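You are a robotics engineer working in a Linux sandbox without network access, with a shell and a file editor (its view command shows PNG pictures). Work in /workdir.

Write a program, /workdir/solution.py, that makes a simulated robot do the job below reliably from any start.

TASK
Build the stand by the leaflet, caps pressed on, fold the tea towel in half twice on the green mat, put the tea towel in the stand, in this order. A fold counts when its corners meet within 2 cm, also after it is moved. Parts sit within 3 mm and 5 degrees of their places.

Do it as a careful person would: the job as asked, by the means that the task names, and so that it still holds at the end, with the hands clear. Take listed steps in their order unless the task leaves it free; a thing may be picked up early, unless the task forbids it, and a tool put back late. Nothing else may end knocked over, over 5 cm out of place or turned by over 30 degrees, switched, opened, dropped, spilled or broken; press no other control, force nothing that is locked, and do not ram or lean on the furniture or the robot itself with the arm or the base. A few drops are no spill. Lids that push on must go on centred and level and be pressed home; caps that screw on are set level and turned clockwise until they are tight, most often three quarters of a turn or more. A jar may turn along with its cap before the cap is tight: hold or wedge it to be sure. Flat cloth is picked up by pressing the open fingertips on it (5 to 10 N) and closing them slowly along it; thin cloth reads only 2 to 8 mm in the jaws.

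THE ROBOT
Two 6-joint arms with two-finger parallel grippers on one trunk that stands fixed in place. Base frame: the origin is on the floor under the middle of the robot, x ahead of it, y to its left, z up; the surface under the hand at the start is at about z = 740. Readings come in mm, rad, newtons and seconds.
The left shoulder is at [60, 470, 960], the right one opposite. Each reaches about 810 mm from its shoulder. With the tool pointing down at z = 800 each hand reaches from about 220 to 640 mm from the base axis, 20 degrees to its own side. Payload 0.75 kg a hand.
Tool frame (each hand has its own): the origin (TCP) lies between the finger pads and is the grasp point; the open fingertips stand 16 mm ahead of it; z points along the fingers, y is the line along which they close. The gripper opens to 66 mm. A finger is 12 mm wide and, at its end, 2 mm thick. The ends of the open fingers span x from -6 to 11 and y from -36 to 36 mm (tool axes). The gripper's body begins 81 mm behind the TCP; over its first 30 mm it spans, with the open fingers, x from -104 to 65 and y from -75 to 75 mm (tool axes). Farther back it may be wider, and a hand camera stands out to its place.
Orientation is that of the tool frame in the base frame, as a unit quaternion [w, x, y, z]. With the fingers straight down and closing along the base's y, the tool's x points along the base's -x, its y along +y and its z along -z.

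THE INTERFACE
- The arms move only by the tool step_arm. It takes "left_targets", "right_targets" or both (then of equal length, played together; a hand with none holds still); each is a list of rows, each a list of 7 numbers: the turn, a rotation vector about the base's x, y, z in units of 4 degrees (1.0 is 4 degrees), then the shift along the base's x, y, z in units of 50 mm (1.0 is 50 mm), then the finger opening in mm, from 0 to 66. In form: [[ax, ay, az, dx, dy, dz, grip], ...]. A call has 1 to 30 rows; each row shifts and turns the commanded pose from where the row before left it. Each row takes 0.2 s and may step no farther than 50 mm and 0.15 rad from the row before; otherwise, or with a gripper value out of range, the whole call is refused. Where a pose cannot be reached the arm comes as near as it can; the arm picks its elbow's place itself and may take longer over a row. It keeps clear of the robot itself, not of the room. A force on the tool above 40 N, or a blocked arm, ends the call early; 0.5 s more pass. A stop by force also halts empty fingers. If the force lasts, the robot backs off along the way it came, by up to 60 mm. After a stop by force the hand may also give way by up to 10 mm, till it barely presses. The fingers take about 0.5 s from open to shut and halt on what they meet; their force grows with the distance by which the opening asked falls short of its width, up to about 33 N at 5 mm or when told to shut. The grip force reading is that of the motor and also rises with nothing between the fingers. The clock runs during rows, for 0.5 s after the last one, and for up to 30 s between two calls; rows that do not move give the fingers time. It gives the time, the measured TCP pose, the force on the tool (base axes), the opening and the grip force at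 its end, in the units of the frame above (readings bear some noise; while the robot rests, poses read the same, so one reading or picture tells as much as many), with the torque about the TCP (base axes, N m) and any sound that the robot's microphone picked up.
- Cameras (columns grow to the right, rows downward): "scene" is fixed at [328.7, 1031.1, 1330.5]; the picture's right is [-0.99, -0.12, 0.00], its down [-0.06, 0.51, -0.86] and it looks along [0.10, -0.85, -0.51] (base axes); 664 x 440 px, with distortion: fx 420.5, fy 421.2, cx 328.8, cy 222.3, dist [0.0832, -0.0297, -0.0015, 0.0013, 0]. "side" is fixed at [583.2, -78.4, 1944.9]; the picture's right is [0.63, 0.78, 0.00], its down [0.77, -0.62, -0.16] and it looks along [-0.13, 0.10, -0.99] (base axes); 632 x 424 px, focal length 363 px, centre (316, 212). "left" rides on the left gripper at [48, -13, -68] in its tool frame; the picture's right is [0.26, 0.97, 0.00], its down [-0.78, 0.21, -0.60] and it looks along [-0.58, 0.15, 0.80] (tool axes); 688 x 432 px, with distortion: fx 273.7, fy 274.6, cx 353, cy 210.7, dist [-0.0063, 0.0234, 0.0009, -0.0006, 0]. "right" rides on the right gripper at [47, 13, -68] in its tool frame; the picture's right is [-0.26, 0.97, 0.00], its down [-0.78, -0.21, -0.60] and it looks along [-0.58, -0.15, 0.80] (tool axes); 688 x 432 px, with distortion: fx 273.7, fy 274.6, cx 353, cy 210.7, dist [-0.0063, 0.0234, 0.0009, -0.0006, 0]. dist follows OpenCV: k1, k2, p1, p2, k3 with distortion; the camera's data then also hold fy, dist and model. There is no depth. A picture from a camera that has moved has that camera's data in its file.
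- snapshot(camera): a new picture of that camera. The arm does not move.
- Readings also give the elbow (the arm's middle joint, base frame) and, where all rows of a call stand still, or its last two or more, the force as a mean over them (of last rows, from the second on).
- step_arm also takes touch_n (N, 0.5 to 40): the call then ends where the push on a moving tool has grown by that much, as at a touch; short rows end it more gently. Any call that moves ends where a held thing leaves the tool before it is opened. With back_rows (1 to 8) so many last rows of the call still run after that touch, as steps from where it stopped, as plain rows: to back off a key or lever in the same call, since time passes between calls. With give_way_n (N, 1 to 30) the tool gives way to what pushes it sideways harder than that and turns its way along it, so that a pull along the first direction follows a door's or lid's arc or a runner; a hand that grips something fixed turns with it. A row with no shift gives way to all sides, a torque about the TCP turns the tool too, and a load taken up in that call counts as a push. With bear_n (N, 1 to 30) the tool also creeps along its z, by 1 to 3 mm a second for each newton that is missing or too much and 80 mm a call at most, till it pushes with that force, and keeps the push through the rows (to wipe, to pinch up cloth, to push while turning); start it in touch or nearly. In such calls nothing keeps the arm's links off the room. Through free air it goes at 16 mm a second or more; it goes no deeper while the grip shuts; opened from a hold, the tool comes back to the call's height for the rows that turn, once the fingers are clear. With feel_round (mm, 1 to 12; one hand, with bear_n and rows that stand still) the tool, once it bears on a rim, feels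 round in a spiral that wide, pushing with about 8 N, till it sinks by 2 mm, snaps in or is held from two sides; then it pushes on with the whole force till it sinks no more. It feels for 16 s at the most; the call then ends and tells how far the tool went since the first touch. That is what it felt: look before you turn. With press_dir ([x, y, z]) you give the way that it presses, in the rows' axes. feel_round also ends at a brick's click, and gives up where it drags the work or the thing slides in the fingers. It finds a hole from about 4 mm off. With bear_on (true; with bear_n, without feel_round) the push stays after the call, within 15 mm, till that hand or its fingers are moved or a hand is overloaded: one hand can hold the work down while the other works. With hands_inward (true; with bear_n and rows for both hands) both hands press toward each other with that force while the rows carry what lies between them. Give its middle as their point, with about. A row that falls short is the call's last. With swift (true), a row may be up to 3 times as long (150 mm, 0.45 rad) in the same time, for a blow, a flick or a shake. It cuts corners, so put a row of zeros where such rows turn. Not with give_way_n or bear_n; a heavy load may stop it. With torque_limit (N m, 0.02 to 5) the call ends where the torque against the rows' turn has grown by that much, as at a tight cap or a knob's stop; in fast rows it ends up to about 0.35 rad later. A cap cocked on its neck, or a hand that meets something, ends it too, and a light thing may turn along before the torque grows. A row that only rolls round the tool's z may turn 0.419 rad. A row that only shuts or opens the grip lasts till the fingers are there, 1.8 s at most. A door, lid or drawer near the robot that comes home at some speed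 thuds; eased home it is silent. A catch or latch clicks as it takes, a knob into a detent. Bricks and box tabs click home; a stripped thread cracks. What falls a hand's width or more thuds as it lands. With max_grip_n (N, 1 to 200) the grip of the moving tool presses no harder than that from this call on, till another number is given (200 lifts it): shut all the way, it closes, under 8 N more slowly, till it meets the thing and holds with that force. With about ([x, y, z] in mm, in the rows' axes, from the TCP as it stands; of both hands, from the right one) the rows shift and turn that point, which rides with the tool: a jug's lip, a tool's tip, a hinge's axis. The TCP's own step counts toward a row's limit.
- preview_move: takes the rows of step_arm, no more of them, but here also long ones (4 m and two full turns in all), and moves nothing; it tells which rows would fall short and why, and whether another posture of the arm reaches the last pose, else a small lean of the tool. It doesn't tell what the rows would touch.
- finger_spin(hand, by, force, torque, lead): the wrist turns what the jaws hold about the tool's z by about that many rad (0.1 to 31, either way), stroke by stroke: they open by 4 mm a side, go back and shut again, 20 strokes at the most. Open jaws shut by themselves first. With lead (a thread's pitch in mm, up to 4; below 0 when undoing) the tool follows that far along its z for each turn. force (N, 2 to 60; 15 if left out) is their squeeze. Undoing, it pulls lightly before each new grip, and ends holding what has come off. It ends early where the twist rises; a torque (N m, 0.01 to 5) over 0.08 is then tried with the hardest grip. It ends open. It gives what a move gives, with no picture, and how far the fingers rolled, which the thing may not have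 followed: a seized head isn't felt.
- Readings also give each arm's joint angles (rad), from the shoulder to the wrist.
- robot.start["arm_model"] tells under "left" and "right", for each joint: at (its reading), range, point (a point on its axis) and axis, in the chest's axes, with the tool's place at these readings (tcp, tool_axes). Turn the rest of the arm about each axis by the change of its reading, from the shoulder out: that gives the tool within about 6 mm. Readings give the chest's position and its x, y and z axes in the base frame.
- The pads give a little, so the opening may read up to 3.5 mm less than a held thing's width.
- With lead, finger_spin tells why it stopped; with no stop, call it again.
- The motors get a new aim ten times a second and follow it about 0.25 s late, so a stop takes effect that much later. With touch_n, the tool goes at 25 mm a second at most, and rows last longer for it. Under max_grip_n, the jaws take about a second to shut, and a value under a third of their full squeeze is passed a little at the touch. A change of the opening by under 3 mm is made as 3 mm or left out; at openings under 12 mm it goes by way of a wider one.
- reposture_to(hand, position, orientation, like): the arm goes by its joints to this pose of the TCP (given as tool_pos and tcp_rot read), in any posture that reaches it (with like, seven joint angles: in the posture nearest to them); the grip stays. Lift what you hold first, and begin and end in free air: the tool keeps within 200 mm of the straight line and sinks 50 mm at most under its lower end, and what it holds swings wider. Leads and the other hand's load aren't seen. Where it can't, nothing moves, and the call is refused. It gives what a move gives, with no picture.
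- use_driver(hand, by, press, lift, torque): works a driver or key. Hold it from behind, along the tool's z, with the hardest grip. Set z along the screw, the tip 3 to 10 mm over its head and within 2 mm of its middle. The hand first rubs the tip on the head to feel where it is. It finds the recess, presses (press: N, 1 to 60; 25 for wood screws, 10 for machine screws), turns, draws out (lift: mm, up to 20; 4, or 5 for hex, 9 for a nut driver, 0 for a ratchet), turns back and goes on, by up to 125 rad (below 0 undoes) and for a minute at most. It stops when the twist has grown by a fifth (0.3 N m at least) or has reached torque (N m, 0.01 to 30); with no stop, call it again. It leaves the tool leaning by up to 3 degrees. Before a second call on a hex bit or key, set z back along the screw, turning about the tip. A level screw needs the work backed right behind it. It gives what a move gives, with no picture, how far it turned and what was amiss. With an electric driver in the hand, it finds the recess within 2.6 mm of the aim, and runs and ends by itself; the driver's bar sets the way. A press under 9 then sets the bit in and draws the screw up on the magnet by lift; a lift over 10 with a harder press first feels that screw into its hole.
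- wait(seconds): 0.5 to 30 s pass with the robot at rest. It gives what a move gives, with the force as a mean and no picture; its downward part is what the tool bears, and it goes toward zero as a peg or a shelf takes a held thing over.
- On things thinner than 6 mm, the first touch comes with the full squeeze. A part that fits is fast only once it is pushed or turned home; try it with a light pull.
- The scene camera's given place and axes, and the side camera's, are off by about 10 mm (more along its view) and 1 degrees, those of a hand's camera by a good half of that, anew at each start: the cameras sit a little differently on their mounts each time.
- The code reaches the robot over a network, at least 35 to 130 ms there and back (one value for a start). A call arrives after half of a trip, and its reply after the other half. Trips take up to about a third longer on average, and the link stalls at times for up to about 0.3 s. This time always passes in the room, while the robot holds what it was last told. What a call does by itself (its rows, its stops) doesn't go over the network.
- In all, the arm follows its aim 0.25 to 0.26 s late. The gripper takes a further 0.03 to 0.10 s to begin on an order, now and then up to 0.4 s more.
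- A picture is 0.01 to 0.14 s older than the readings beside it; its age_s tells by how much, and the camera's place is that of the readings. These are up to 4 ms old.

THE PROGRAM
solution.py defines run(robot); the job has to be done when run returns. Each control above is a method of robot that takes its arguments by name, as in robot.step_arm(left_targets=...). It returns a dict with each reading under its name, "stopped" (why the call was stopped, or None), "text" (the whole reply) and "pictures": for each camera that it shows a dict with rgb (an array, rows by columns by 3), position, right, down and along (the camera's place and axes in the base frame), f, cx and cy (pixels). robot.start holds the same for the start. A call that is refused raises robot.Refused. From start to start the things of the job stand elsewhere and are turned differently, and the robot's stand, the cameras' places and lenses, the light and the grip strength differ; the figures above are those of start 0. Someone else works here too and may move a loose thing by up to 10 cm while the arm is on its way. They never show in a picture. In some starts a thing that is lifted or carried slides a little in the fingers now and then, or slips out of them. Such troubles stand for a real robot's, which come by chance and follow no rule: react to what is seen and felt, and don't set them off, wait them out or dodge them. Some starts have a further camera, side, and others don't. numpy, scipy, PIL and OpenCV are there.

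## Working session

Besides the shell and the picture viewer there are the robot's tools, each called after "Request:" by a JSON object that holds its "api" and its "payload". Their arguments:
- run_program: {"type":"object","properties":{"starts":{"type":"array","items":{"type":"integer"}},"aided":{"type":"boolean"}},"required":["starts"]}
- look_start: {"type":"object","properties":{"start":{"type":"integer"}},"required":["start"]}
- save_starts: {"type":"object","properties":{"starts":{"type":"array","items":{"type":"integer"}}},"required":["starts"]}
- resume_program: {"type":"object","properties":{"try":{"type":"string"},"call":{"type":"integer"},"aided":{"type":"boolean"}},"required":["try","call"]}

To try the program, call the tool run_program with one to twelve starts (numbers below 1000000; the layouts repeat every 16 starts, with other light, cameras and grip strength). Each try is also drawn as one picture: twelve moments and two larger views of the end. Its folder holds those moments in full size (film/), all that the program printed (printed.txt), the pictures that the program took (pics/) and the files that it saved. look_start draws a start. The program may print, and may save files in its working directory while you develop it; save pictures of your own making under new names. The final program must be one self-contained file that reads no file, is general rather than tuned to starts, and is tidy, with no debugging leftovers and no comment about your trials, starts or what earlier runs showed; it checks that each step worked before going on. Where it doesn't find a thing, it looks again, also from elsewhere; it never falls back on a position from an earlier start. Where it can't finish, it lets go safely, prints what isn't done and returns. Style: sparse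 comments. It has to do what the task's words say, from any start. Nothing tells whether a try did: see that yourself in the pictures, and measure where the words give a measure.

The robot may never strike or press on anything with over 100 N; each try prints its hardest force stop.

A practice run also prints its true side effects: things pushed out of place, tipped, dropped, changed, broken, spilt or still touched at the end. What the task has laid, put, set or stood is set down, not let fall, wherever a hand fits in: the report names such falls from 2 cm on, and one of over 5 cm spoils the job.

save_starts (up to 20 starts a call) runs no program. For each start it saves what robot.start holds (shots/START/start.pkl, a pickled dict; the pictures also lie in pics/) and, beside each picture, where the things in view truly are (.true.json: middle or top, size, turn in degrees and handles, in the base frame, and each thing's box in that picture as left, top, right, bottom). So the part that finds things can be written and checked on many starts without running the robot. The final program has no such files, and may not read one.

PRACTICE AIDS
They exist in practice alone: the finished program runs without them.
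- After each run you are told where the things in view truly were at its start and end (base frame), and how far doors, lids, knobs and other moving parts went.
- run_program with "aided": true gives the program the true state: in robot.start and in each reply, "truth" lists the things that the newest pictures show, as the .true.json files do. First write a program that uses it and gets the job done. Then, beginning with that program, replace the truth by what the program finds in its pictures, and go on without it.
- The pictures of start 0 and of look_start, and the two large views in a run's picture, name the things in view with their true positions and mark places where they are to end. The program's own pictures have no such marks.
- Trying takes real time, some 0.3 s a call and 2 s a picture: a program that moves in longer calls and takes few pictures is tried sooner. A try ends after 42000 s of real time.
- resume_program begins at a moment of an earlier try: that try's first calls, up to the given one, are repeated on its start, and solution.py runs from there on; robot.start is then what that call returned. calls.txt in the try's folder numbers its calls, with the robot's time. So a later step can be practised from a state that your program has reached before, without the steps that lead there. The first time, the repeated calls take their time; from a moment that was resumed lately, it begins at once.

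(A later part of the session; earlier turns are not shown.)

```bash
cd /workdir && cat src/e_find.py
```

```text
# ---------------------------------------------------------------- the parts and how they are found

SLAT_WIDTH, SLAT_HEIGHT, HOLE, HOLE_INSET = 18.0, 11.0, 4.85, 10.0
BASE, TRAY = TABLE + 12.0, TABLE + 9.0
DOWEL_X, DOWEL_Y, DOWEL, RED_TOP, WOOD_TOP = 130.0, 100.0, 3.95, 55.0, 67.0
CAP_HEIGHT, SIGN_TOP, SIGN_GRIP, SLATS_TOP = 19.0, 53.0, 31.0, 44.0
# Half lengths and half widths.
MAT, TOWEL, FOLDED = np.array([[170.0, 240.0], [140.0, 200.0], [70.0, 100.0]])
BAND = 35.5
HALF_TURN = frame(axes=rz(np.pi))


class Bar:
    """A kind of slat, or the same on its edge. Its frame lies in the middle of its underside, with x along it."""

    def __init__(self, name, colour, length, sign=(), tipped=False):
        self.name, self.colour, self.length, self.tipped = name, colour, length, tipped
        width, self.height = (SLAT_HEIGHT, SLAT_WIDTH) if tipped else (SLAT_WIDTH, SLAT_HEIGHT)
        self.span = length - 2 * HOLE_INSET
        self.block = np.array([[-length / 2, -width / 2, 0], [length / 2, width / 2, self.height]])
        self.holes = np.array([[side * self.span / 2, 0, self.height] for side in (-1, 1)])
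        self.shape = Shape([self.block, *sign], rings=[] if tipped else [(*hole, HOLE) for hole in self.holes])


LONG, SHORT = Bar('long slat', WOOD, 280.0), Bar('short slat', TEAL, 220.0)
TIPPED = {bar: Bar('tipped ' + bar.name, bar.colour, bar.length, tipped=True) for bar in (LONG, SHORT)}
BOARD = Bar('price board', DARK, 220.0, [[[-80, -3.8, SLAT_HEIGHT], [80, 3.8, SIGN_TOP]]])


def discs(*profile):
    return np.concatenate([ring(0, 0, z, radius, np.arange(28) * np.pi / 14)[0] for z, radius in profile])


# The cap's frame lies in its middle, with z toward its head; the stub's lies in the top of a red dowel.
CAP = [discs((-9.5, 11), (4, 11)), discs((4, 11), (6.5, 12), (8.5, 11.3), (9.5, 9.3))]
STUB = [discs((SLATS_TOP - RED_TOP, DOWEL), (-1, DOWEL), (0, DOWEL - 0.8))]


def stand_shape(blocks=(), screens=()):
    """The stand's frame lies in the middle of the base's top, with x toward the wooden dowels."""
    rods = [(x, y, 0, WOOD_TOP if x > 0 else RED_TOP, DOWEL) for x in (-DOWEL_X, DOWEL_X) for y in (-DOWEL_Y, DOWEL_Y)]
    return Shape([[[-143, -113, -12], [143, 113, 0]], *blocks], rods, screens=screens)


def share_of(colour, points, shots):
    """Which share of the points has that colour, going by the pictures that see them."""
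    seen = np.array([shot.colour_at(points) for shot in shots])
    return (seen == colour).sum(0).sum(-1) / np.maximum((seen > 0).sum(0).sum(-1), 1)


def best_rectangle(chart, merits, half_x, half_y, band, step):
    """The level pose (height zero) of the rectangle with the most merit just inside it and the least just outside.

    Also gives the share of its outline that the merits bear out.
    """
    reach = int((np.hypot(half_x, half_y) + band) / chart.cell)
    x, y = np.meshgrid(*[np.arange(-reach, reach + 1) * chart.cell] * 2)
    peaks = []
    for turn in rad(np.arange(-90, 90, step)):
        c, s = np.cos(turn), np.sin(turn)
        out = np.maximum(np.abs(c * x + s * y) - half_x, np.abs(c * y - s * x) - half_y)
        mask = (-np.clip(2 * out / chart.cell, -1, 1) * (np.abs(out) < band)).astype(np.float32)
        merit = cv2.filter2D(merits.astype(np.float32), -1, mask, borderType=cv2.BORDER_CONSTANT) / np.abs(mask).sum()
        peaks.append((merit.max(), turn, chart.place(np.unravel_index(merit.argmax(), merit.shape)[::-1])))
    share, turn, spot = max(peaks, key=lambda peak: peak[0])
    return frame(at_height(spot, 0), rz(turn)), share


def find_holes(shot, chart, z):
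    """Dark spots in wood or teal: (colour, place)."""
    holes, turns = [], np.arange(8) * np.pi / 4
    green = lookup(shot.smooth[..., 1] * shot.clear, chart.pixels(shot, z))
    around = np.sort([np.roll(green, (6.8 / chart.cell * toward(turn)[:2]).round().astype(int), (1, 0))
                      for turn in turns], axis=0)
    depth = cv2.GaussianBlur(green, (0, 0), 2.2 / chart.cell) / (around[1:4].mean(0) + 1)
    lowest = (depth == cv2.erode(depth, np.ones((11, 11)))) & (depth < 0.9) & (around[0] > 0)
    for spot in chart.place(np.argwhere(lowest)[:, ::-1]):
        rim = shot.colour_at(ring(*spot, z, 7.0, turns)[0])
        if shot.colour_at([[*spot, z]])[0] not in (UNSEEN, RED):
            holes += [(colour, at_height(spot, z)) for colour in (WOOD, TEAL) if (rim == colour).sum() >= 5]
    return holes


def poses_through(bar, eye, first, second):
    """The poses in which eye sees the bar's holes in line with two points: level, or leaning with one end down."""
    for rise in range(-60, 61, 15):
        rays = np.array([first, second]) - eye
        rays[1] *= 1 + rise / rays[1, 2]
        holes = eye + rays * bar.span / norm(rays[1] - rays[0])
        if -8 < holes[:, 2].min() - SLAT_HEIGHT - TABLE < (22 if rise else 62):
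            yield frame(holes.mean(0), axes_along(holes[1] - holes[0])) @ frame(-SLAT_HEIGHT * UP)


def slat_guesses(shot, bar, holes):
    """Poses in which the bar might lie, going by two of the holes, or by one and the edges that run from it."""
    eye, line = shot.camera[:3, 3], np.linspace(12, bar.span - 40, 30)[:, None]
    for first, second in itertools.combinations(holes, 2):
        if share_of(bar.colour, first + line / bar.span * (second - first), [shot]) > 0.6:
            yield from poses_through(bar, eye, first, second)
    axes = np.array([rz(turn) for turn in rad(np.arange(0, 360, 0.5))])
    for spot in holes:
        lanes = [spot + line * axes[:, None, :, 0] + side * axes[:, None, :, 1] for side in (-13, -5, 5, 13)]
        shades = [lookup(shot.smooth * shot.clear[..., None], shot.project(lane)) for lane in lanes]
        seen = np.min(shades, axis=(0, 3)) > 0
        steps = [np.minimum(norm(a - b, axis=2) / (norm(a + b, axis=2) + 1), 0.08) for a, b in (shades[:2], shades[2:])]
        filled = np.minimum(share_of(bar.colour, lanes[1], [shot]), share_of(bar.colour, lanes[2], [shot]))
        best = (filled + (seen * sum(steps)).sum(1) / (seen.sum(1) + 3)).argmax()
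        for level in (TABLE, TRAY) if filled[best] > 0.7 else ():
            hole = eye + (spot - eye) * (level + SLAT_HEIGHT - eye[2]) / (spot[2] - eye[2])
            yield frame(hole + bar.span / 2 * axes[best, :, 0] - SLAT_HEIGHT * UP, axes[best])


def find_slats(shots, low, high):
    """The slats that lie on a face in a region: (bar, pose, merit), best first. One end may be covered."""
    chart, found = Chart(low, high, 1.0), []
    every = {shot: find_holes(shot, chart, TRAY + 7) for shot in shots}
    marks = {shot: shot.project([spot for _, spot in holes]) for shot, holes in every.items() if holes}
    for shot, holes in every.items():
        for bar in (LONG, SHORT):
            spine, spread = np.linspace(*bar.holes, 30), np.array([2, 2, 2, 0.1, 0.5, 1])
            for guess in slat_guesses(shot, bar, [spot for colour, spot in holes if colour == bar.colour]):
                pose, support = fit(bar.shape, guess, [shot], spread)
                if support > 0.5 and len(shots) > 1:
                    pose, support = fit(bar.shape, pose, shots, spread)
                colours = np.array([other.colour_at(apply(pose, spine)) for other in shots])
                if support > 0.5 and (colours == bar.colour).any(0).sum() > 10:
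                    matched = sum(any(norm(pixels - other.project(hole), axis=1).min() < 4 for other, pixels in marks.items())
                                  for hole in apply(pose, bar.holes))
                    found.append((bar, pose, support * np.sqrt(np.mean(colours.any(0))) * (0.6 + 0.2 * matched)))
    return distinct(found)


def tipped_guesses(shot, bar):
    """Guesses (bar, pose, merit) at a tipped slat, going by straight lines with a strip of its colour beside them."""
    eye, along = shot.camera[:3, 3], np.arange(-bar.length, bar.length, 2.0)
    lines = [cv2.createLineSegmentDetector().detect(shot.rgb[..., channel] * shot.clear)[0] for channel in (0, 2)]
    window = np.pad(np.pad(np.full(int(bar.span / 2), 2 / bar.span), 10), 10, constant_values=-0.04)
    for first, second in shot.on_plane(np.concatenate(lines), TRAY + 14).reshape(-1, 2, 3):
        if norm(second - first) < 70 or norm((first - eye)[:2]) > 400:
            continue
        line = frame((first + second) / 2, rz(bearing(second - first)))
        line = line @ frame([0, np.sign(apply(inverse(line), eye)[1]) * SLAT_HEIGHT / 2, 0])
        _, aside, above = apply(inverse(line), eye)
        across = np.sign(aside) * np.array([-8.5, 0, 8.5, 8.5 + bar.height * abs(aside) / above])
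        lanes = apply(line, np.stack(np.broadcast_arrays(along, across[:, None], 0), -1))
        shades, colours = lookup(shot.smooth, shot.project(lanes)), shot.colour_at(lanes[1])
        steps = norm(shades - shades[1], axis=2) / (norm(shades + shades[1], axis=2) + 1)
        merits = np.tanh(np.minimum(steps[0], steps[2:].max(0)) / 0.07) * (colours == bar.colour)
        merits = np.convolve(np.where(colours == UNSEEN, 0.5, merits), window, 'same')
        if merits.max() > 0.5:
            yield bar, line @ frame([along[merits.argmax()], 0, -bar.height]), 0.7 * merits.max()


def find_tipped(shot, bar, guess):
    """The tipped slat near guess, going by the holes that it shows to a slanted view, and its merit."""
    eye, holes, depths = shot.camera[:3, 3], [], []
    x, y = np.meshgrid(np.arange(-55, 55, 0.5), np.arange(-26, 26, 0.5))
    for end in (-1, 1):
        spots = apply(guess, np.stack([x + end * bar.span / 2, y, 0 * x + bar.height / 2], -1))
        green = cv2.GaussianBlur(lookup(shot.smooth[..., 1], shot.project(spots)), (0, 0), 3)
        coloured, red = (np.uint8(shot.colour_at(spots) == colour) for colour in (bar.colour, RED))
        solid = green * coloured * cv2.dilate(cv2.erode(coloured, np.ones((9, 9))), np.ones((29, 29)))
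        depth = 1 - (green[:, 15:-15] + 1) / (np.minimum(solid[:, 30:], solid[:, :-30]) + 1)
        depth *= cv2.dilate(red, np.ones((13, 13)))[:, 15:-15] == 0
        holes.append(spots[:, 15:-15].reshape(-1, 3)[depth.argmax()])
        depths.append(depth.max())
    first, second = eye + (holes - eye) * bar.span / norm(holes[1] - holes[0])
    pose = frame((first + second) / 2, rz(bearing(second - first)))
    pose = pose @ frame([0, -4 * np.sign(apply(inverse(pose), eye)[1]), -bar.height / 2])
    say('   tipped', pose[:3, 3], np.array(depths))  #dev
    return pose, 3 * min(depths) * (-8 < pose[2, 3] - TABLE < 50)


def distinct(found):
    slats = []
    for bar, pose, merit in sorted(found, key=lambda slat: -slat[2]):
        if not any(lies_along(bar, pose, other, 14 if merit > 0.7 else 24) for _, other, _ in slats):
            slats.append((bar, pose, merit))
    return slats


def lies_along(bar, pose, other, within):
    ends = apply(inverse(other) @ pose, bar.holes)
    return abs(ends[:, 1].mean()) < within and abs(ends[:, 0].mean()) < bar.span / 2 and np.ptp(ends[:, 1]) < 50


def black_in(shot, limit=255):
    grey = shot.smooth.max(2)
    dark = (grey < min(limit, 0.42 * np.percentile(grey[shot.clear > 0], 90))) & (shot.colours == DARK)
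    return cv2.morphologyEx(dark.astype(np.uint8), cv2.MORPH_CLOSE, np.ones((9, 9))) * shot.clear


def find_board(shot, near):
    """The standing price board within reach of a pose, and its merit."""
    merits, chart = (2.0 * black_in(shot) - 1) * shot.clear, Chart(near[:2, 3] - 250, near[:2, 3] + 250, 2.0)
    level = raised(best_rectangle(chart, lookup(merits, chart.pixels(shot, near[2, 3] + 15)), 108, 14, 14, 1.0)[0], near[2, 3])
    guesses = [search(BOARD.shape, level @ frame([0, across, 0]), [shot], np.array([6, 1.5, 0, 0, 0, 1.5]), 1500)
               for across in range(-15, 16, 3)]
    options = [fit(BOARD.shape, guess, [shot], np.array([2, 2, 2, 0.1, 0.3, 1])) for guess in guesses]
    pose, support = max(options, key=lambda option: (merits * shot.cover(BOARD.shape.corners, option[0])).sum())
    covered = merits[shot.cover(BOARD.shape.corners, pose) > 0]
    return pose if pose[:3, 0] @ near[:3, 0] > 0 else pose @ HALF_TURN, support * (covered.sum() > 0.6 * len(covered))


def blackness(shot, stand):
    """1 for black and -1 for anything else; black counts less in the shade of the stand's walls and beyond the table."""
    table = shot.cover([list(itertools.product(*np.linspace((225, -740), (700, 180), 9).T, [TABLE]))], frame())
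    floors = [shot.cover([list(itertools.product((-x, x), (-y, y), [0]))], stand) for x, y in ((140, 110), (95, 80))]
    return np.float32(black_in(shot) * (1.3 + 0.7 * table * (floors[0] == floors[1])) - shot.clear)


def black_strip(shots, stand):
    """The middle and direction of the black patch that is most like the price board."""
    chart = Chart((180, -780), (760, 220), 4.0)
    strips = [best_rectangle(chart, lookup(blackness(shot, stand), chart.pixels(shot, BASE + 25)), 100, half, 20, 5.0)
              for shot in shots for half in (12, 28)]
    return raised(max(strips, key=lambda strip: strip[1])[0], BASE + 25)


def board_pose(shots, stand, strip):
    """The pose near strip in which the price board, however it lies, would be black in all pictures, and its merit."""
    rng, merits, options = np.random.default_rng(0), [blackness(shot, stand) for shot in shots], []
    points = np.concatenate(Shape(BOARD.shape.blocks + [[1], [-1]]).corners)[::3] - SIGN_TOP / 2 * UP
    scales = np.geomspace(10, 0.3, 20)
    blurred = [[cv2.GaussianBlur(merit, (0, 0), 1 + 0.3 * scale) for merit in merits] for scale in scales]
    for roll in (0, 95, -95):
        best = np.tile([0, 0, 0, roll, 0, 0], (60, 1))
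        for scale, maps in zip(scales, blurred):
            trials = np.r_[best, np.tile(best, (25, 1)) + rng.normal(0, scale, (1500, 6)) * [2, 1, 1, 1, 0.7, 0.7]]
            axes = Rotation.from_euler('xyz', trials[:, 3:], degrees=True).as_matrix()
            places = apply(strip, trials[:, None, :3] + points @ axes.transpose(0, 2, 1))
            scores = np.mean([lookup(merit, shot.project(places)) for shot, merit in zip(shots, maps)], (0, 2))
            best = trials[np.argsort(-scores)[:60]]
        pose = strip @ frame(best[0, :3], axes[scores.argmax()]) @ frame(-SIGN_TOP / 2 * UP)
        covered = sum((merit * shot.cover(BOARD.shape.corners, pose)).sum() for shot, merit in zip(shots, merits))
        options.append((covered, pose, scores.max()))
    say('   board', np.array([option[0] for option in options]), np.array([option[2] for option in options]))  #dev
    return max(options, key=lambda option: option[0])[1:]


def squared(held):
    """The pose in the hand that the pads give a bar: midway between them and parallel to them."""
    along, across = unit(held[:3, 0] * [1, 0, 1]), np.sign(held[1, 1]) * np.array([0, 1, 0])
    return frame(held[:3, 3] * [1, 0, 1], np.c_[along, across, np.cross(along, across)])


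def pivoted(held, angle):
    pads = np.array([1.0, 0.0, 11.0])
    return frame(pads, ry(angle)) @ shifted(held, -pads)


def pivot_by_edges(shot, bar, held):
    fits = [fit(Shape([bar.block]), shot.tool @ pivoted(held, rad(angle)), [shot], np.array([0.01, 0.3, 0.01, 0.01, 5, 0.3]))
            for angle in (-6, -3, 0, 3, 6)]
    return turn_of(inverse(shot.tool) @ max(fits, key=lambda option: option[1])[0] @ inverse(held))[1]


def pivot_by_hole(shot, bar, held, near):
    angles = near + rad(np.arange(-3.5, 3.5, 0.04))
    lanes = [[-np.sign(held[0, 0]) * (bar.span / 2 + x), np.sign(held[1, 1]) * y, SLAT_HEIGHT]
             for x in range(-9, 10) for y in (-7, -4, -3, -2, -1, 0, 1)]
    pixels = shot.project([apply(shot.tool @ pivoted(held, angle), lanes) for angle in angles])
    colours = lookup(shot.smooth * shot.arm.tint, pixels).reshape(len(angles), 19, -1, 3)
    hole = colours[:, 6:13].mean(1)
    rim = np.minimum(np.minimum(colours[:, :4].mean(1), colours[:, 15:].mean(1)), hole[:, :1])
    # A finger, which has no colour, may hide a part of the hole.
    depth = (np.maximum(rim - hole, 0)[..., 1] * (np.ptp(rim, axis=2) > 20)).mean(1) / colours[..., 1].max()
    return angles[depth.argmax()] if depth.max() > 0.04 else np.nan


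def pivot_in_hand(before, shot, bar, held):
    """How far a held slat has turned between the pads since the picture before: roughly, and finely if its hole is seen."""
    if bar is BOARD:
        return 0.0, 0.0
    rough = pivot_by_edges(shot, bar, held) - pivot_by_edges(before, bar, held)
    fine = pivot_by_hole(shot, bar, held, rough) - pivot_by_hole(before, bar, held, 0)
    say('      pivot', float(deg(rough)), float(deg(fine)))  #dev
    return rough, fine


def find_stand(shots, mat, blocks, low, high):
    """The rough pose of the stand with these blocks on it, and whether its red dowels are where that puts them."""
    chart, level, shape = Chart(low, high, 3.0), min(SLAT_HEIGHT * (len(blocks) // 2), SLATS_TOP), stand_shape(blocks)
    colours = chart.colours(shots, BASE + level / 2)
    merits = 1.0 * np.isin(colours, (PALE, TEAL)) - np.isin(colours, (WOOD, GREEN, RED))
    merits = np.where(on_mat(chart, mat, 25), -1, merits)
    pose = raised(best_rectangle(chart, merits, 143, 91 if level else 113, 20, 2.0)[0], BASE)
    guesses = [search(shape, pose @ frame([x, y, 0]), shots, np.array([10, 14, 0, 0, 0, 3]), 20000)
               for x, y in ((0, 0), (-18, 0), (18, 0), (0, -18), (0, 18))[:5 if blocks else 1]]
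    pose, _ = max((fit(shape, guess, shots, np.array([3, 3, 2, 0.2, 0.2, 1])) for guess in guesses), key=lambda option: option[1])
    shafts = [[-DOWEL_X, y, z] for y in (-DOWEL_Y, DOWEL_Y) for z in np.arange(level + 3, RED_TOP, 3)]
    pose = max((pose, pose @ HALF_TURN), key=lambda option: share_of(RED, apply(option, shafts), shots))
    return pose, share_of(RED, apply(pose, shafts), shots)


def solid_red(red, scale):
    """The parts of a red mask, at scale pixels to the mm, that are as broad as a cap; printed lines are not."""
    _, labels, stats, _ = cv2.connectedComponentsWithStats((~red).astype(np.uint8), connectivity=4)
    filled = (red | (stats[labels, cv2.CC_STAT_AREA] < 80 * scale ** 2)).astype(np.uint8)
    size = int(8 * scale) * 2 + 1
    core = cv2.morphologyEx(filled, cv2.MORPH_OPEN, cv2.getStructuringElement(cv2.MORPH_ELLIPSE, (size, size)))
    return filled & cv2.dilate(core, np.ones((int(scale) * 2 + 1,) * 2))


def find_caps(shots, low, high, level=TRAY + 8):
    """Rough places of the red blobs of a cap's size."""
    chart, caps = Chart(low, high, 1.0), []
    for shot in shots:
        colours = lookup(shot.colours, chart.pixels(shot, level), cv2.INTER_NEAREST)
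        _, _, stats, middles = cv2.connectedComponentsWithStats(solid_red(colours == RED, 1.0))
        for area, spot in zip(stats[1:, cv2.CC_STAT_AREA], chart.place(middles[1:])):
            if area < 1400:
                caps.append((norm(spot - shot.camera[:2, 3]), at_height(spot, level)))
    kept = []
    for _, spot in sorted(caps, key=lambda cap: cap[0]):
        if all(norm(spot - other) > 22 for other in kept):
            kept.append(spot)
    return kept


def red_near(shot, centre, reach):
    red, green, _ = shot.tinted()
    return (red > 1.55 * green + 4) & (shot.clear * shot.cover([discs((-reach, reach), (reach, reach))], frame(centre)) > 0)


def overlap_of(solids, pose, shots, blobs):
    masks = [shot.cover(solids, pose) & shot.clear for shot in shots]
    both = sum(cv2.countNonZero(mask & blob) for mask, blob in zip(masks, blobs))
    return both / max(sum(map(cv2.countNonZero, [*masks, *blobs])) - both, 1)


def match(solids, pose, shots, blobs, steps):
    """Moves pose along x, y, z and about z until its outlines best cover the blobs; returns it and the overlap."""
    blobs, best = [blob.astype(np.uint8) for blob in blobs], -1.0
    moves = [move for move in np.r_[np.diag(steps), -np.diag(steps)] if move.any()]
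    for share in (1, 0.5, 0.25, 0.1, 0.05):
        for _ in range(12):
            options = [frame(pose[:3, 3] + share * move[:3], rz(rad(share * move[3])) @ pose[:3, :3]) for move in moves]
            scored = [(overlap_of(solids, option, shots, blobs), option) for option in [pose] + options]
            score, option = max(scored, key=lambda pair: pair[0])
            if score <= best:
                break
            best, pose = score, option
    return pose, best


def hole_seen(shots, face):
    """Above zero if a cap's face, whose z points out of it, shows a dark middle, and below zero if it shows none."""
    slant, shot = max(((unit(apply(inverse(face), shot.camera[:3, 3]))[2], shot) for shot in shots), key=lambda pair: pair[0])
    middle, rest = (lookup(shot.smooth[..., 0], shot.project(apply(face, discs((0, radius))))) for radius in (2, 7.5))
    return np.clip(0.85 - np.percentile(middle, 25) / (np.median(rest) + 1), -0.15, 0.15) * (slant > 0.3)


def cap_pose(shots, spot):
    """The pose of the cap at spot, upright, on its side or on its head, and how well it fits."""
    def merit(option):
        pose, overlap = option
        foot, head = (hole_seen(shots, pose @ frame(axes=rx(turn)) @ frame(CAP_HEIGHT / 2 * UP)) for turn in (np.pi, 0))
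        return overlap + 0.15 * (foot - head) + 0.015 * (pose[2, 2] > 0.9)

    blobs = [solid_red(red_near(shot, spot, 26), shot.lens[0, 0] / norm(spot - shot.camera[:3, 3])) for shot in shots]
    upright = match(CAP, frame(spot), shots, blobs, [3, 3, 3, 0])
    options = [match(CAP, frame(upright[0][:3, 3], axes), shots, blobs, [1, 1, 1, turn])
               for axes, turn in [(rx(np.pi), 0)] + [(rz(rad(turn)) @ ry(rad(86)), 15) for turn in range(0, 360, 60)]]
    say('   cap', np.array([option[1] for option in [upright] + options]), np.array([merit(option) for option in [upright] + options]))  #dev
    return max(upright, *options, key=merit)


def find_mat(shots):
    chart = Chart((200, -520), (780, 460), 4.0)
    colours = chart.colours(shots, TABLE)
    return raised(best_rectangle(chart, 1.0 * (colours == GREEN) - (colours == WOOD), *MAT, 20, 2.0)[0], CLOTH)


def on_mat(chart, mat, inset):
    return (np.abs(apply(inverse(mat), np.stack([chart.x, chart.y, 0 * chart.x], -1))[..., :2]) < MAT - inset).all(-1)


class ClothView:
    """Tells cloth from what it lies on in some pictures. Poses of cloth are level."""

    level, region = CLOTH, ((150, -480), (780, 460))

    def __init__(self, shots, mat):
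        self.shots, self.mat = shots, mat

    def merits(self, chart):
        colours = chart.colours(self.shots, self.level)
        cloth = np.isin(colours, (PALE, RED)) | on_mat(chart, self.mat, 6) & np.isin(colours, (WOOD, DARK))
        return np.select([cloth, colours == UNSEEN], [1, 0], -1).astype(np.float32)

    def whole(self, half, ahead=0.0):
        """The rectangle of cloth with these half sizes, x pointing roughly ahead, and how well it fits."""
        chart = Chart(*self.region, 3.0)
        pose, share = best_rectangle(chart, self.merits(chart), *half, 24, 2.0)
        return raised(pose if pose[:3, 0] @ toward(ahead) > 0 else pose @ HALF_TURN, self.level), share

    def corner(self, guess, side, legs, reach, turns=12):
        """The corner near guess, where the edge that x points out of meets the one on the given side, and how clear it is.

        legs are the lengths of the two edges to go by.
        """
        size = max(legs) + 1.5 * reach + 10
        chart, peaks = Chart(guess[:2, 3] - size, guess[:2, 3] + size, 1.0), []
        merits = self.merits(chart)
        x, y = np.meshgrid(*[np.arange(-leg - reach - 6, reach + 7) for leg in legs[::-1]], indexing='ij')
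        spots, near = np.stack([x + 0.5, side * (y + 0.5), 0 * x], -1), np.maximum(np.abs(x), np.abs(y)) <= reach
        for turn in rad(np.arange(-turns, turns + 1, 1.5)):
            pose = guess @ frame(axes=rz(turn))
            seen = lookup(merits, chart.cells(apply(pose, spots - [0.5, side * 0.5, 0])), cv2.INTER_NEAREST)
            shares = []
            for axis, leg in enumerate(legs):
                steps = np.mean([(np.roll(seen, k, axis) > 0) & (np.roll(seen, -1 - k, axis) < 0) for k in range(5)], axis=0)
                total = np.cumsum(steps, 1 - axis)
                shares.append((total - np.roll(total, leg, 1 - axis)) / leg)
            merit = np.sqrt(np.maximum(shares[0] * shares[1], 0)) * near
            peaks.append((merit.max(), pose @ frame(spots.reshape(-1, 3)[merit.argmax()])))
        share, pose = max(peaks, key=lambda peak: peak[0])
        return pose, share

    def covered(self, corner, side):
        """For what length each edge of a corner, first the one that x points out of, borders on neither mat nor table."""
        chart, along = Chart(corner[:2, 3] - 100, corner[:2, 3] + 100, 1.0), np.arange(-80.0, 12)
        edges = [[[12, side * y, 0] for y in along], [[x, side * 12, 0] for x in along]]
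        colours = lookup(chart.colours(self.shots, CLOTH), chart.cells(apply(corner, edges)), cv2.INTER_NEAREST)
        return np.isin(colours, (DARK, PALE)).sum(1)

    def shortfall(self, corner):
        """Where along the y of a corner the pile ends, and how far its top layer, told by the red band, stops short of that."""
        along, found = np.arange(-95.0, 30), []
        for inset in (14, 24, 34):
            spots = apply(corner, np.stack(np.broadcast_arrays(np.arange(-3.0, 4)[:, None] - inset, along, 3.0), -1))
            colours = self.shots[0].colour_at(spots)
            band = np.flatnonzero(np.convolve((colours == RED).mean(0), np.ones(8), 'valid') > 6.8)
            if len(band):
                cloth = band[0] + np.flatnonzero(np.isin(colours[:, band[0]:], (PALE, RED, WOOD)).mean(0) > 0.5)
                end = along[cloth[np.argmax(np.r_[np.diff(cloth), 99] > 8)]]
                found.append((end, end - along[band[0]] - BAND))
        return max(found, key=lambda pair: pair[1]) if found else (0, np.inf)

    def ledge(self, corner):
        """How far the top layer, told by its shadow, stops short of the pile's edge along the x of a corner."""
        shot, across, found = self.shots[0], np.arange(-60, 25, 0.5), []
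        spots = apply(corner, np.stack(np.broadcast_arrays(across, -np.arange(4.0, 24)[:, None], 3.0), -1))
        shade = cv2.GaussianBlur(np.log(lookup(shot.smooth[..., 2], shot.project(spots)) + 20), (0, 0), sigmaX=0.8, sigmaY=1.5)
        lengthwise, crosswise = np.abs(np.gradient(shade, 1.0, 0.5))
        colours = shot.colour_at(spots)
        seen = cv2.erode(colours, np.ones((7, 7))) != UNSEEN
        edges = seen & (crosswise > 0.035 + 0.7 * cv2.dilate(lengthwise, np.ones((3, 1))))
        for edge, cloth in zip(edges, np.isin(colours, (PALE, RED, WOOD))):
            if edge.any() and cloth.any():
                found.append(across[cloth][np.argmax(np.r_[np.diff(across[cloth]), 99] > 4)] - across[edge.argmax()])
        return np.median(found or [0])


class StandView(ClothView):
    """Cloth in the stand, whose floor is pale too, but greyer."""

    level = BASE + 1.0

    def __init__(self, shots, mat, stand):
        super().__init__(shots, mat)
        self.region = stand[:2, 3] - 210, stand[:2, 3] + 210
        for shot in shots:
            _, green, blue = (np.log(cv2.GaussianBlur(channel, (0, 0), 1)) for channel in shot.tinted())
            floor = shot.cover([list(itertools.product((-118, 0, 118), (-88, 88), [0]))], stand) > 0
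            dim = np.percentile(green, 97) - green
            grey = (shot.colours == PALE) & (green - blue < np.maximum(0.085, 0.073 + 0.06 * dim))
            # Glare has no colour; it goes with what it joins without an edge.
            glare = grey & (dim < 0.12)
            printed = cv2.dilate((floor & (shot.colours == RED)).astype(np.uint8), np.ones((11, 11))) > 0
            seeds = np.select([glare & printed, glare | (shot.clear == 0), grey], [2, 0, 1], 2).astype(np.int32)
            grey &= cv2.watershed(shot.smooth.astype(np.uint8), seeds) == 1
            shot.colours[grey | ~floor & np.isin(shot.colours, (WOOD, DARK))] = GREEN
```

```bash
cd /workdir && sed -n 1,330p src/g_build.py
```

```text
# ---------------------------------------------------------------- building the stand

MIDDLE, ROOMY = np.array([[430.0, 0.0, CLOTH], [390.0, -30.0, CLOTH + 2]])
ACROSS = rz(np.pi / 2)
LEAFLET = [(LONG, frame([0, -DOWEL_Y, 0])), (LONG, frame([0, DOWEL_Y, 0])),
           (SHORT, frame([DOWEL_X, 0, 11], ACROSS)), (SHORT, frame([-DOWEL_X, 0, 11], ACROSS)),
           (LONG, frame([0, -DOWEL_Y, 22])), (LONG, frame([0, DOWEL_Y, 22])),
           (SHORT, frame([DOWEL_X, 0, 33], ACROSS)), (SHORT, frame([-DOWEL_X, 0, 33], ACROSS)),
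           (BOARD, frame([DOWEL_X, 0, 44], ACROSS))]
CAP_SEATS = np.array([[-DOWEL_X, y, SLATS_TOP + CAP_HEIGHT / 2] for y in (-DOWEL_Y, DOWEL_Y)])
CARRY = {'left': TABLE + 50, 'right': BASE + WOOD_TOP + 22}
LEFT_VIEWS = ((300, 420, 5), (410, 330, 5), (520, 430, 5), (640, 350, 12), (750, 400, 25))
RIGHT_VIEWS = ((330, -430, 5), (500, -380, 5))
LEFT_SIDE, RIGHT_SIDE, BOTH_SIDES = ((200, 60), (900, 780)), ((180, -780), (820, -100)), ((180, -780), (900, 780))
FLAT_VIEWS, ROUND_VIEWS = ((190, 9, 9), (250, 9, 20), (330, 22, 15)), ((250, 14, 28), (250, 14, 4), (250, 14, -20))
TIPPED_VIEWS = (230, 9, 35), (260, 9, 28), (200, 9, 8), (230, 9, -20)
EDGE_GRIP = np.array([-45.0, -7.0, SIGN_TOP / 2])
PECKS = np.array([[0, 0, 0], [0, 0, 0], [0, 2, 0], [0, -2, 0], [-2, 0, 0], [2, 0, 0]])


def spine(bar, pose):
    return apply(pose, np.linspace(*bar.holes, 40)[2:-2])


def side_lean(arm, pose):
    """How far the hand has to lean across a slat at pose to reach it."""
    grip = leaned(arm, tool_pose(pose[:3, 3] + TIP * UP, bearing(pose[:, 0])), pose[:3, 3], margin=0.03)
    return np.arcsin(abs(grip[2, 1]))


def rake_pose(arm, point, heading):
    return tip_pose(point + 3 * UP, heading, least_pitch(arm, point + 3 * UP, heading, 0.08, 45))


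def is_stray(pose, merit):
    return pose[1, 3] < 130 and merit > 0.62


def holds_on_edge(arm):
    return arm.opening < (SLAT_HEIGHT + SLAT_WIDTH) / 2 - 1


class Builder(Hands):
    """Puts the stand together. The left hand passes the parts to the right one by laying them on the mat."""

    def __init__(self, robot):
        super().__init__(robot)
        self.mat = self.swap = self.stand = self.board = None
        self.slats, self.caps, self.refuted, self.built, self.capped = [], [], [], [], []
        self.troubled, self.misses = False, 0

    def prepare(self):
        shots = []
        for arm in self.arms:
            self.resync(arm, tool_pose(arm.shoulder + [260, 0, 40], 0))
        for arm in self.arms:
            for pose in calibration_poses(arm, MIDDLE):
                self.move(arm, pose)
                shots.append(self.shoot(arm))
            self.rest(arm)
        if calibrate(self.arms, shots, MIDDLE) > 1:
            raise Trouble('the hand cameras could not be calibrated')
        self.mat = find_mat(shots)
        self.swap = np.array([self.mat[0, 3] - 154, 0.3 * self.mat[1, 3], TABLE])

    def survey(self, arm, views):
        return [self.look(arm, np.array([x, y, TRAY]), 0, 370, 10, tilt) for x, y, tilt in views]

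    def survey_parts(self):
        """Finds the loose slats and caps; after a trouble they may lie anywhere."""
        shots, region = self.survey(self.left, LEFT_VIEWS), BOTH_SIDES if self.troubled else LEFT_SIDE
        for arm, views in zip(self.arms, ((), RIGHT_VIEWS)) if self.troubled else ():
            shots += self.survey(arm, [(x, arm.side * 130, 8) for x in (570, 400, 230)] + list(views))
            self.rest(arm)
        fitted = [apply(spot, points) for bar, spot in self.built for points in bar.shape.corners]
        shots = [shot.without(fitted + [seat + points for seat in CAP_SEATS for points in CAP], self.stand) for shot in shots]
        self.slats, self.caps = find_slats(shots, *region), find_caps(shots, *region)
        say('SLATS', *['%s(%d,%d,%d)%.2f' % (bar.name[0], *pose[:3, 3], merit) for bar, pose, merit in self.slats], np.array(self.caps).ravel())  #dev
        return shots

    def tipped_slat(self, bar, shots):
        """A slat of that kind that lies on its edge, as (arm, bar, pose), if too few lie flat and there is one."""
        flat = [slat for slat in self.slats if slat[2] > max(0.7, 0.8 * self.slats[0][2])]
        if sum(part[0] is bar for part in flat + self.built) < 4:
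            guesses = distinct(flat + [guess for shot in shots for guess in tipped_guesses(shot, TIPPED[bar])])
            guesses = [pose for kind, pose, _ in guesses if kind.tipped]
            for guess in sorted(guesses, key=lambda pose: sum(lies_along(bar, pose, other, 14) for other in self.refuted))[:5]:
                arm = self.nearer_arm(guess[:3, 3])
                try:
                    return arm, TIPPED[bar], self.measure(arm, TIPPED[bar], guess)
                except Trouble:
                    self.refuted.append(guess)
                    self.rest(arm)
        return None

    def nearer_arm(self, spot):
        return self.left if spot[1] > -20 else self.right

    def survey_stand(self):
        shots = self.survey(self.right, RIGHT_VIEWS)
        pose, reds = find_stand(shots, self.mat, self.blocks(), *RIGHT_SIDE)
        if reds < 0.3:
            raise Trouble('the base of the stand was not found')
        self.stand = pose
        return shots

    def blocks(self):
        return [np.sort(apply(spot, block), axis=0) for bar, spot in self.built for block in bar.shape.blocks]

    def stand_shape(self):
        """Only the base and its dowels tell the exact pose; the parts on it have play."""
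        return stand_shape(screens=self.blocks() + [(seat - 11, seat + 11) for seat in self.capped])

    def measure_stand(self, bar=None, held=None):
        """Brings the stand's pose up to date from two close views."""
        for surveyed in (False, True):
            ahead = bearing(self.stand[:, 0])
            shots = [self.look(self.right, apply(self.stand, spot), ahead + turn, 270, 12, tilt)
                     for spot, turn, tilt in (([-100, 60, 0], -0.2, 16), ([100, -60, 0], 1.5, 18))]
            if bar:
                shots = [shot.without(bar.shape.corners, shot.tool @ held) for shot in shots]
            shape, with_parts = self.stand_shape(), stand_shape(self.blocks())
            guesses = [search(form, self.stand, shots, np.array([6, 6, 0, 0, 0, 2])) for form in (shape, with_parts)]
            fits = [fit(shape, guess, shots, np.array([3, 3, 1, 0.1, 0.1, 1])) for guess in [self.stand] + guesses]
            pose, support = max(fits, key=lambda option: option[1])
            say('STAND', pose[:3, 3], float(deg(bearing(pose[:, 0]))), support, 'moved', (inverse(self.stand) @ pose)[:3, 3], deg(turn_of(inverse(self.stand) @ pose)))  #dev
            keep('stand', self.calls, pose, len(self.built))  #dev
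            if support > (0.45 if surveyed or norm((pose - self.stand)[:2, 3]) < 3 else 0.6):
                self.stand = pose
                return shots
            self.survey_stand()
        raise Trouble('the stand was not found')

    def check_stand(self, bar, held):
        """One more look at the stand, with the hand turned as it is for a long slat."""
        shot = self.look(self.right, apply(self.stand, [-100, 60, 0]), bearing(self.stand[:, 0]) - 0.2, 230, 12, 16)
        shot = shot.without(bar.shape.corners, shot.tool @ held)
        pose, support = fit(self.stand_shape(), self.stand, [shot], np.array([1, 1, 0.1, 0.05, 0.05, 0.3]))
        say('   check', support, (inverse(self.stand) @ pose)[:3, 3])  #dev
        if support < 0.5 or norm((pose - self.stand)[:2, 3]) > 2:
            self.measure_stand(bar, held)
        elif bar is LONG:
            self.stand = pose

    def measure(self, arm, bar, guess):
        """The pose of the bar that lies nearest to guess."""
        for _ in range(3):
            centre, shots, pose, merit = apply(guess, [0, 0, SLAT_HEIGHT]), [], guess, 0
            for view in TIPPED_VIEWS if bar.tipped else FLAT_VIEWS:
                shots.append(self.look(arm, centre, handy(arm, centre, bearing(guess[:, 1])), *view))
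                if bar is BOARD:
                    found = [find_board(shots[-1], guess)]
                elif bar.tipped:
                    found = [find_tipped(shots[-1], bar, guess)]
                else:
                    found = [slat[1:] for slat in find_slats(shots, centre[:2] - 220, centre[:2] + 220) if slat[0] is bar]
                found = [option for option in found if norm(option[0][:2, 3] - centre[:2]) < 130]
                nearest = min(found or [(guess, 0)], key=lambda option: norm(option[0][:2, 3] - centre[:2]))
                pose, merit = nearest if nearest[1] > merit else (pose, merit)
                say('BAR', bar.name, pose[:3, 3], float(deg(bearing(pose[:, 0]))), float(merit), len(found))  #dev
                if merit > (0.55 if bar is BOARD else 0.7):
                    break
            if merit < 0.45:
                break
            if norm(pose[:2, 3] - centre[:2]) < 20:
                return pose
            guess = pose
        raise Trouble(f'a {bar.name} is not where it was')

    def take(self, arm, bar, pose):
        """Grips a bar in its middle; returns its pose in the hand."""
        tips = apply(pose, [0, 0, SIGN_GRIP if bar is BOARD else 3.5])
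        grip = tool_pose(tips + TIP * UP, handy(arm, tips, bearing(pose[:, 0])))
        grip = leaned(arm, grip, tips, margin=0.03)
        grip = raised(grip, 6 * np.abs(grip[2, :2]).sum())
        width = self.grasp(arm, grip, 22 + 40 * abs(pose[2, 1]) if bar is BOARD else 38 if bar.tipped else 32)
        say('TAKE', arm.name, bar.name, width, (inverse(arm.pose) @ pose)[:3, 3], deg(np.arcsin(grip[2, :2])))  #dev
        if not (4.5 < width < 9.5 if bar is BOARD else 7.5 < width < 19.5):
            self.let_go(arm)
            raise Trouble(f'the {arm.name} hand missed a {bar.name}')
        return squared(inverse(arm.pose) @ pose)

    def put(self, arm, held, pose, height, *by_way_of, wider=14.0):
        """Sets the held thing down at pose, carrying it at the given height."""
        tool = pose @ inverse(held)
        self.travel(arm, *by_way_of, raised(tool, height - pose[2, 3]), raised(tool, 20), height=height + (tool - pose)[2, 3])
        self.lower(arm, tool)
        self.let_go(arm, wider)

    def lay_on_swap(self, arm, held):
        """A tipped slat is set down where the hand has room to lean, so far that it settles on its face."""
        pose = frame(ROOMY if holds_on_edge(arm) else self.swap, rz(np.sign(held[0, 0]) * arm.side * np.pi / 2))
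        place = frame(ROOMY + [12, 0, 7], ry(-rad(46)) @ pose[:3, :3]) if holds_on_edge(arm) else pose
        x, y, _ = arm.goal[:3, 3]
        clear_of_leaflet = frame([min(x, self.mat[0, 3] + 20), y, CARRY[arm.name] + held[2, 3]], arm.goal[:3, :3])
        self.put(arm, held, place, CARRY[arm.name], *[clear_of_leaflet] * (arm is self.left))
        return pose

    def park_board(self, lift):
        """Eases the price board up by lift and takes it out between the dowels to a bare spot of the table."""
        arm, shots = self.right, self.survey_stand()
        pose = self.measure(arm, BOARD, self.stand @ frame(axes=ACROSS) if self.board is None else self.board)
        footprint = [[x, y, 0] for x in range(-120, 121, 10) for y in (-20, 0, 20)]
        spots = [raised(self.stand @ frame([x, y, 0]), TABLE - BASE) for x, y in ((0, -190), (40, -190), (80, -190), (0, -170))]
        spot = max(spots, key=lambda spot: min(share_of(WOOD, apply(spot, footprint), shots), 0.95))
        held = self.take(arm, BOARD, pose)
        spot = spot if held[0, 0] < 0 else spot @ HALF_TURN
        between = np.abs(apply(inverse(self.stand) @ pose, BOARD.holes)[:, 0]).max() < 70
        height = BASE + 12 if between else CARRY[arm.name]
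        gate = at_height(spots[0][:3, 3], height + held[2, 3])
        try:
            self.move(arm, raised(arm.goal, lift), speed=8)
            self.put(arm, held, spot, height, *(frame(gate, tool[:3, :3]) for tool in (arm.goal, spot @ inverse(held))))
        finally:
            level = BASE if apply(inverse(self.stand), arm.goal[:3, 3])[1] > -113 else TABLE
            self.board = frame(at_height(arm.goal[:3, 3], level), rz(bearing((arm.goal @ held)[:, 0])))
        self.measure_stand()

    def locate_board(self):
        """The pose of the price board, wherever and however it lies; its y points up rather than down."""
        arm = self.right
        strip = black_strip(self.survey(arm, ((380, -110, 8), *RIGHT_VIEWS, (430, -560, 5))), RIGHT_SIDE[0], (820, 180))
        for _ in range(3):
            middle = strip[:3, 3]
            shots = [self.look(arm, middle, handy(arm, middle, bearing(strip[:, 1])), *view) for view in ROUND_VIEWS]
            pose, overlap = board_pose(shots, strip)
            strip = frame(apply(pose, SIGN_TOP / 2 * UP), rz(bearing(pose[:, 0])))
            say('BOARD', strip[:3, 3], float(deg(bearing(pose[:, 0]))), pose[2, :3], overlap, [t for t in self.truth or [] if 'price' in t['name']])  #dev
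            if overlap > 0.6 and norm((strip[:3, 3] - middle)[:2]) < 20:
                return pose if pose[2, 1] > 0 else pose @ HALF_TURN
        raise Trouble('the price board was not found')

    def stand_board_up(self):
        """Finds the price board after a trouble and sees to it that it stands on a level spot."""
        arm = self.right
        for _ in range(3):
            pose = self.locate_board()
            if pose[2, 2] > 0.994:
                self.board = frame(pose[:3, 3], rz(bearing(pose[:, 0])))
                return
            if pose[2, 2] > 0.7:
                held = self.take(arm, BOARD, pose)
                self.board = frame(self.swap, rz(-np.sign(held[0, 0]) * np.pi / 2))
                self.put(arm, held, self.board, CARRY['right'] + 25)
                return
            pose = frame(apply(pose, SIGN_TOP / 2 * UP), axes_along(pose[:3, 0]) @ rx(np.pi / 2)) @ frame(-SIGN_TOP / 2 * UP)
            foot, top = (self.walled(apply(pose, [[-45, 0, z] for z in lane])) for lane in ((-5, -20), (58, 73)))
            if foot == top or apply(pose, EDGE_GRIP)[2] > BASE + SLATS_TOP - 2:
                break
            self.shove(arm, apply(pose, [0, 3, 20]), (foot - top) * 35 * pose[:3, 2])
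        self.turn_board(pose)

    def walled(self, points):
        """1 if one of the points lies over a wall of the stand, else 0."""
        outside = (np.abs(apply(inverse(self.stand), points)[:, :2]) - [DOWEL_X, DOWEL_Y]).max(1)
        return int(np.abs(outside).min() < 14)

    def turn_board(self, pose):
        """The right hand holds the fallen price board up by its edges for the left one to take by its faces."""
        left, right = self.arms
        tips = apply(pose, EDGE_GRIP)
        on_base = (np.abs(apply(inverse(self.stand), tips)[:2]) < [DOWEL_X, DOWEL_Y]).all()
        tips[2] = max(tips[2], (BASE if on_base else TABLE) + 1.5)
        if not 47 < self.grasp(right, leaned(right, tip_pose(tips, handy(right, tips, bearing(pose[:, 0]))), tips), OPEN) < 56:
            self.let_go(right)
            raise Trouble('the right hand missed the fallen price board')
        aloft = frame(ROOMY + 160 * UP, rz(np.pi - 0.4) @ rx(np.pi / 4)) @ frame([0, SLAT_WIDTH / 2, -SLAT_HEIGHT / 2])
        grip = tip_pose(SIGN_GRIP * UP, np.pi)
        tool = aloft @ grip
        self.travel(right, aloft @ inverse(pose) @ right.pose)
        self.travel(left, shifted(tool, -90 * tool[:3, 2]), opening=40)
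        self.move(left, tool, speed=50)
        self.settle(left, right, within=1.5)
        self.shoot(left); peek(self, 'handover')  #dev
        if not 4.5 < self.jaws(left, 0) < 11:
            self.let_go(left, OPEN)
            raise Trouble('the left hand missed the price board')
        say('HANDOVER', left.opening, right.opening, left.force, right.force)  #dev
        self.let_go(right)
        self.rest(right)
        self.board = frame(self.swap, ACROSS)
        self.put(left, inverse(grip), self.board, CARRY['left'])
        self.rest(left)
        self.board = self.measure(right, BOARD, self.board)

    def bring_near(self, arm, bar, pose):
        """Rakes a slat toward the robot with the shut fingers until it can be gripped, as far as the table is bare."""
        centre, heading = pose[:3, 3], arm.natural_heading(pose[:3, 3])
        ahead = toward(heading + wrap(bearing(pose[:, 1]) - heading, np.pi))
        shot, by = self.look(arm, centre - 125 * ahead, heading, 260, 4, 4), -20 * ahead
        while norm(by) < 120 and side_lean(arm, shifted(pose, by)) > rad(11):
            lane = apply(shifted(pose, by - 24 * ahead - SLAT_HEIGHT * UP), np.linspace(*bar.holes * [1.1, 1, 1], 40))
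            if share_of(WOOD, lane, [shot]) < 0.93:
                break
            by -= 5 * ahead
        gaps = [gap for gap in range(17, 30) if arm.margin(rake_pose(arm, centre + gap * ahead, heading)) > -0.035]
        behind = max(gaps, default=16)
        hook = [rake_pose(arm, point, heading) for point in np.linspace(centre + behind * ahead, centre + 18 * ahead + by, 4)]
        self.travel(arm, raised(hook[0], 45), raised(hook[0], 18), opening=0)
        self.settle(arm, within=2)
        self.move_together({arm: hook[:1]}, speed=30, push={arm: -2 * UP})
        say('DRAG', centre, by, apply(arm.pose, TIP * UP) - apply(arm.goal, TIP * UP), arm.force); self.shoot(arm)  #dev
        self.move_together({arm: hook[1:]}, speed=40, push={arm: -2 * UP})
        self.move(arm, raised(shifted(hook[-1], 6 * ahead), 50), speed=100)
        self.jaws(arm, OPEN)
        return shifted(pose, by)

    def pass_slat(self, bar):
        """Lays a slat of that kind where the right hand takes it: a tipped or stray one first, else the nearest."""
        if not any(slat[0] is bar for slat in self.slats):
            shots = self.survey_parts()
            strayed = any(kind is bar and is_stray(pose, merit) for kind, pose, merit in self.slats)
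            tipped = self.troubled and not strayed and self.tipped_slat(bar, shots)
            if tipped:
                return self.hand_over(*tipped)
        ranks = {k: (not is_stray(pose, merit), merit < 0.75, pose[1, 3] > 130, norm(pose[:2, 3] - self.left.shoulder[:2]))
                 for k, (kind, pose, merit) in enumerate(self.slats) if kind is bar}
        if not ranks:
            raise Trouble(f'no {bar.name} was found')
        pose = self.slats.pop(min(ranks, key=ranks.get))[1]
        if norm(pose[:2, 3] - self.swap[:2]) < 30:
            return pose
        arm = self.nearer_arm(pose[:3, 3])
        pose = self.measure(arm, bar, pose)
        for _ in range(3):
            if side_lean(arm, pose) < rad(17):
                break
            pose = self.measure(arm, bar, self.bring_near(arm, bar, pose))
```

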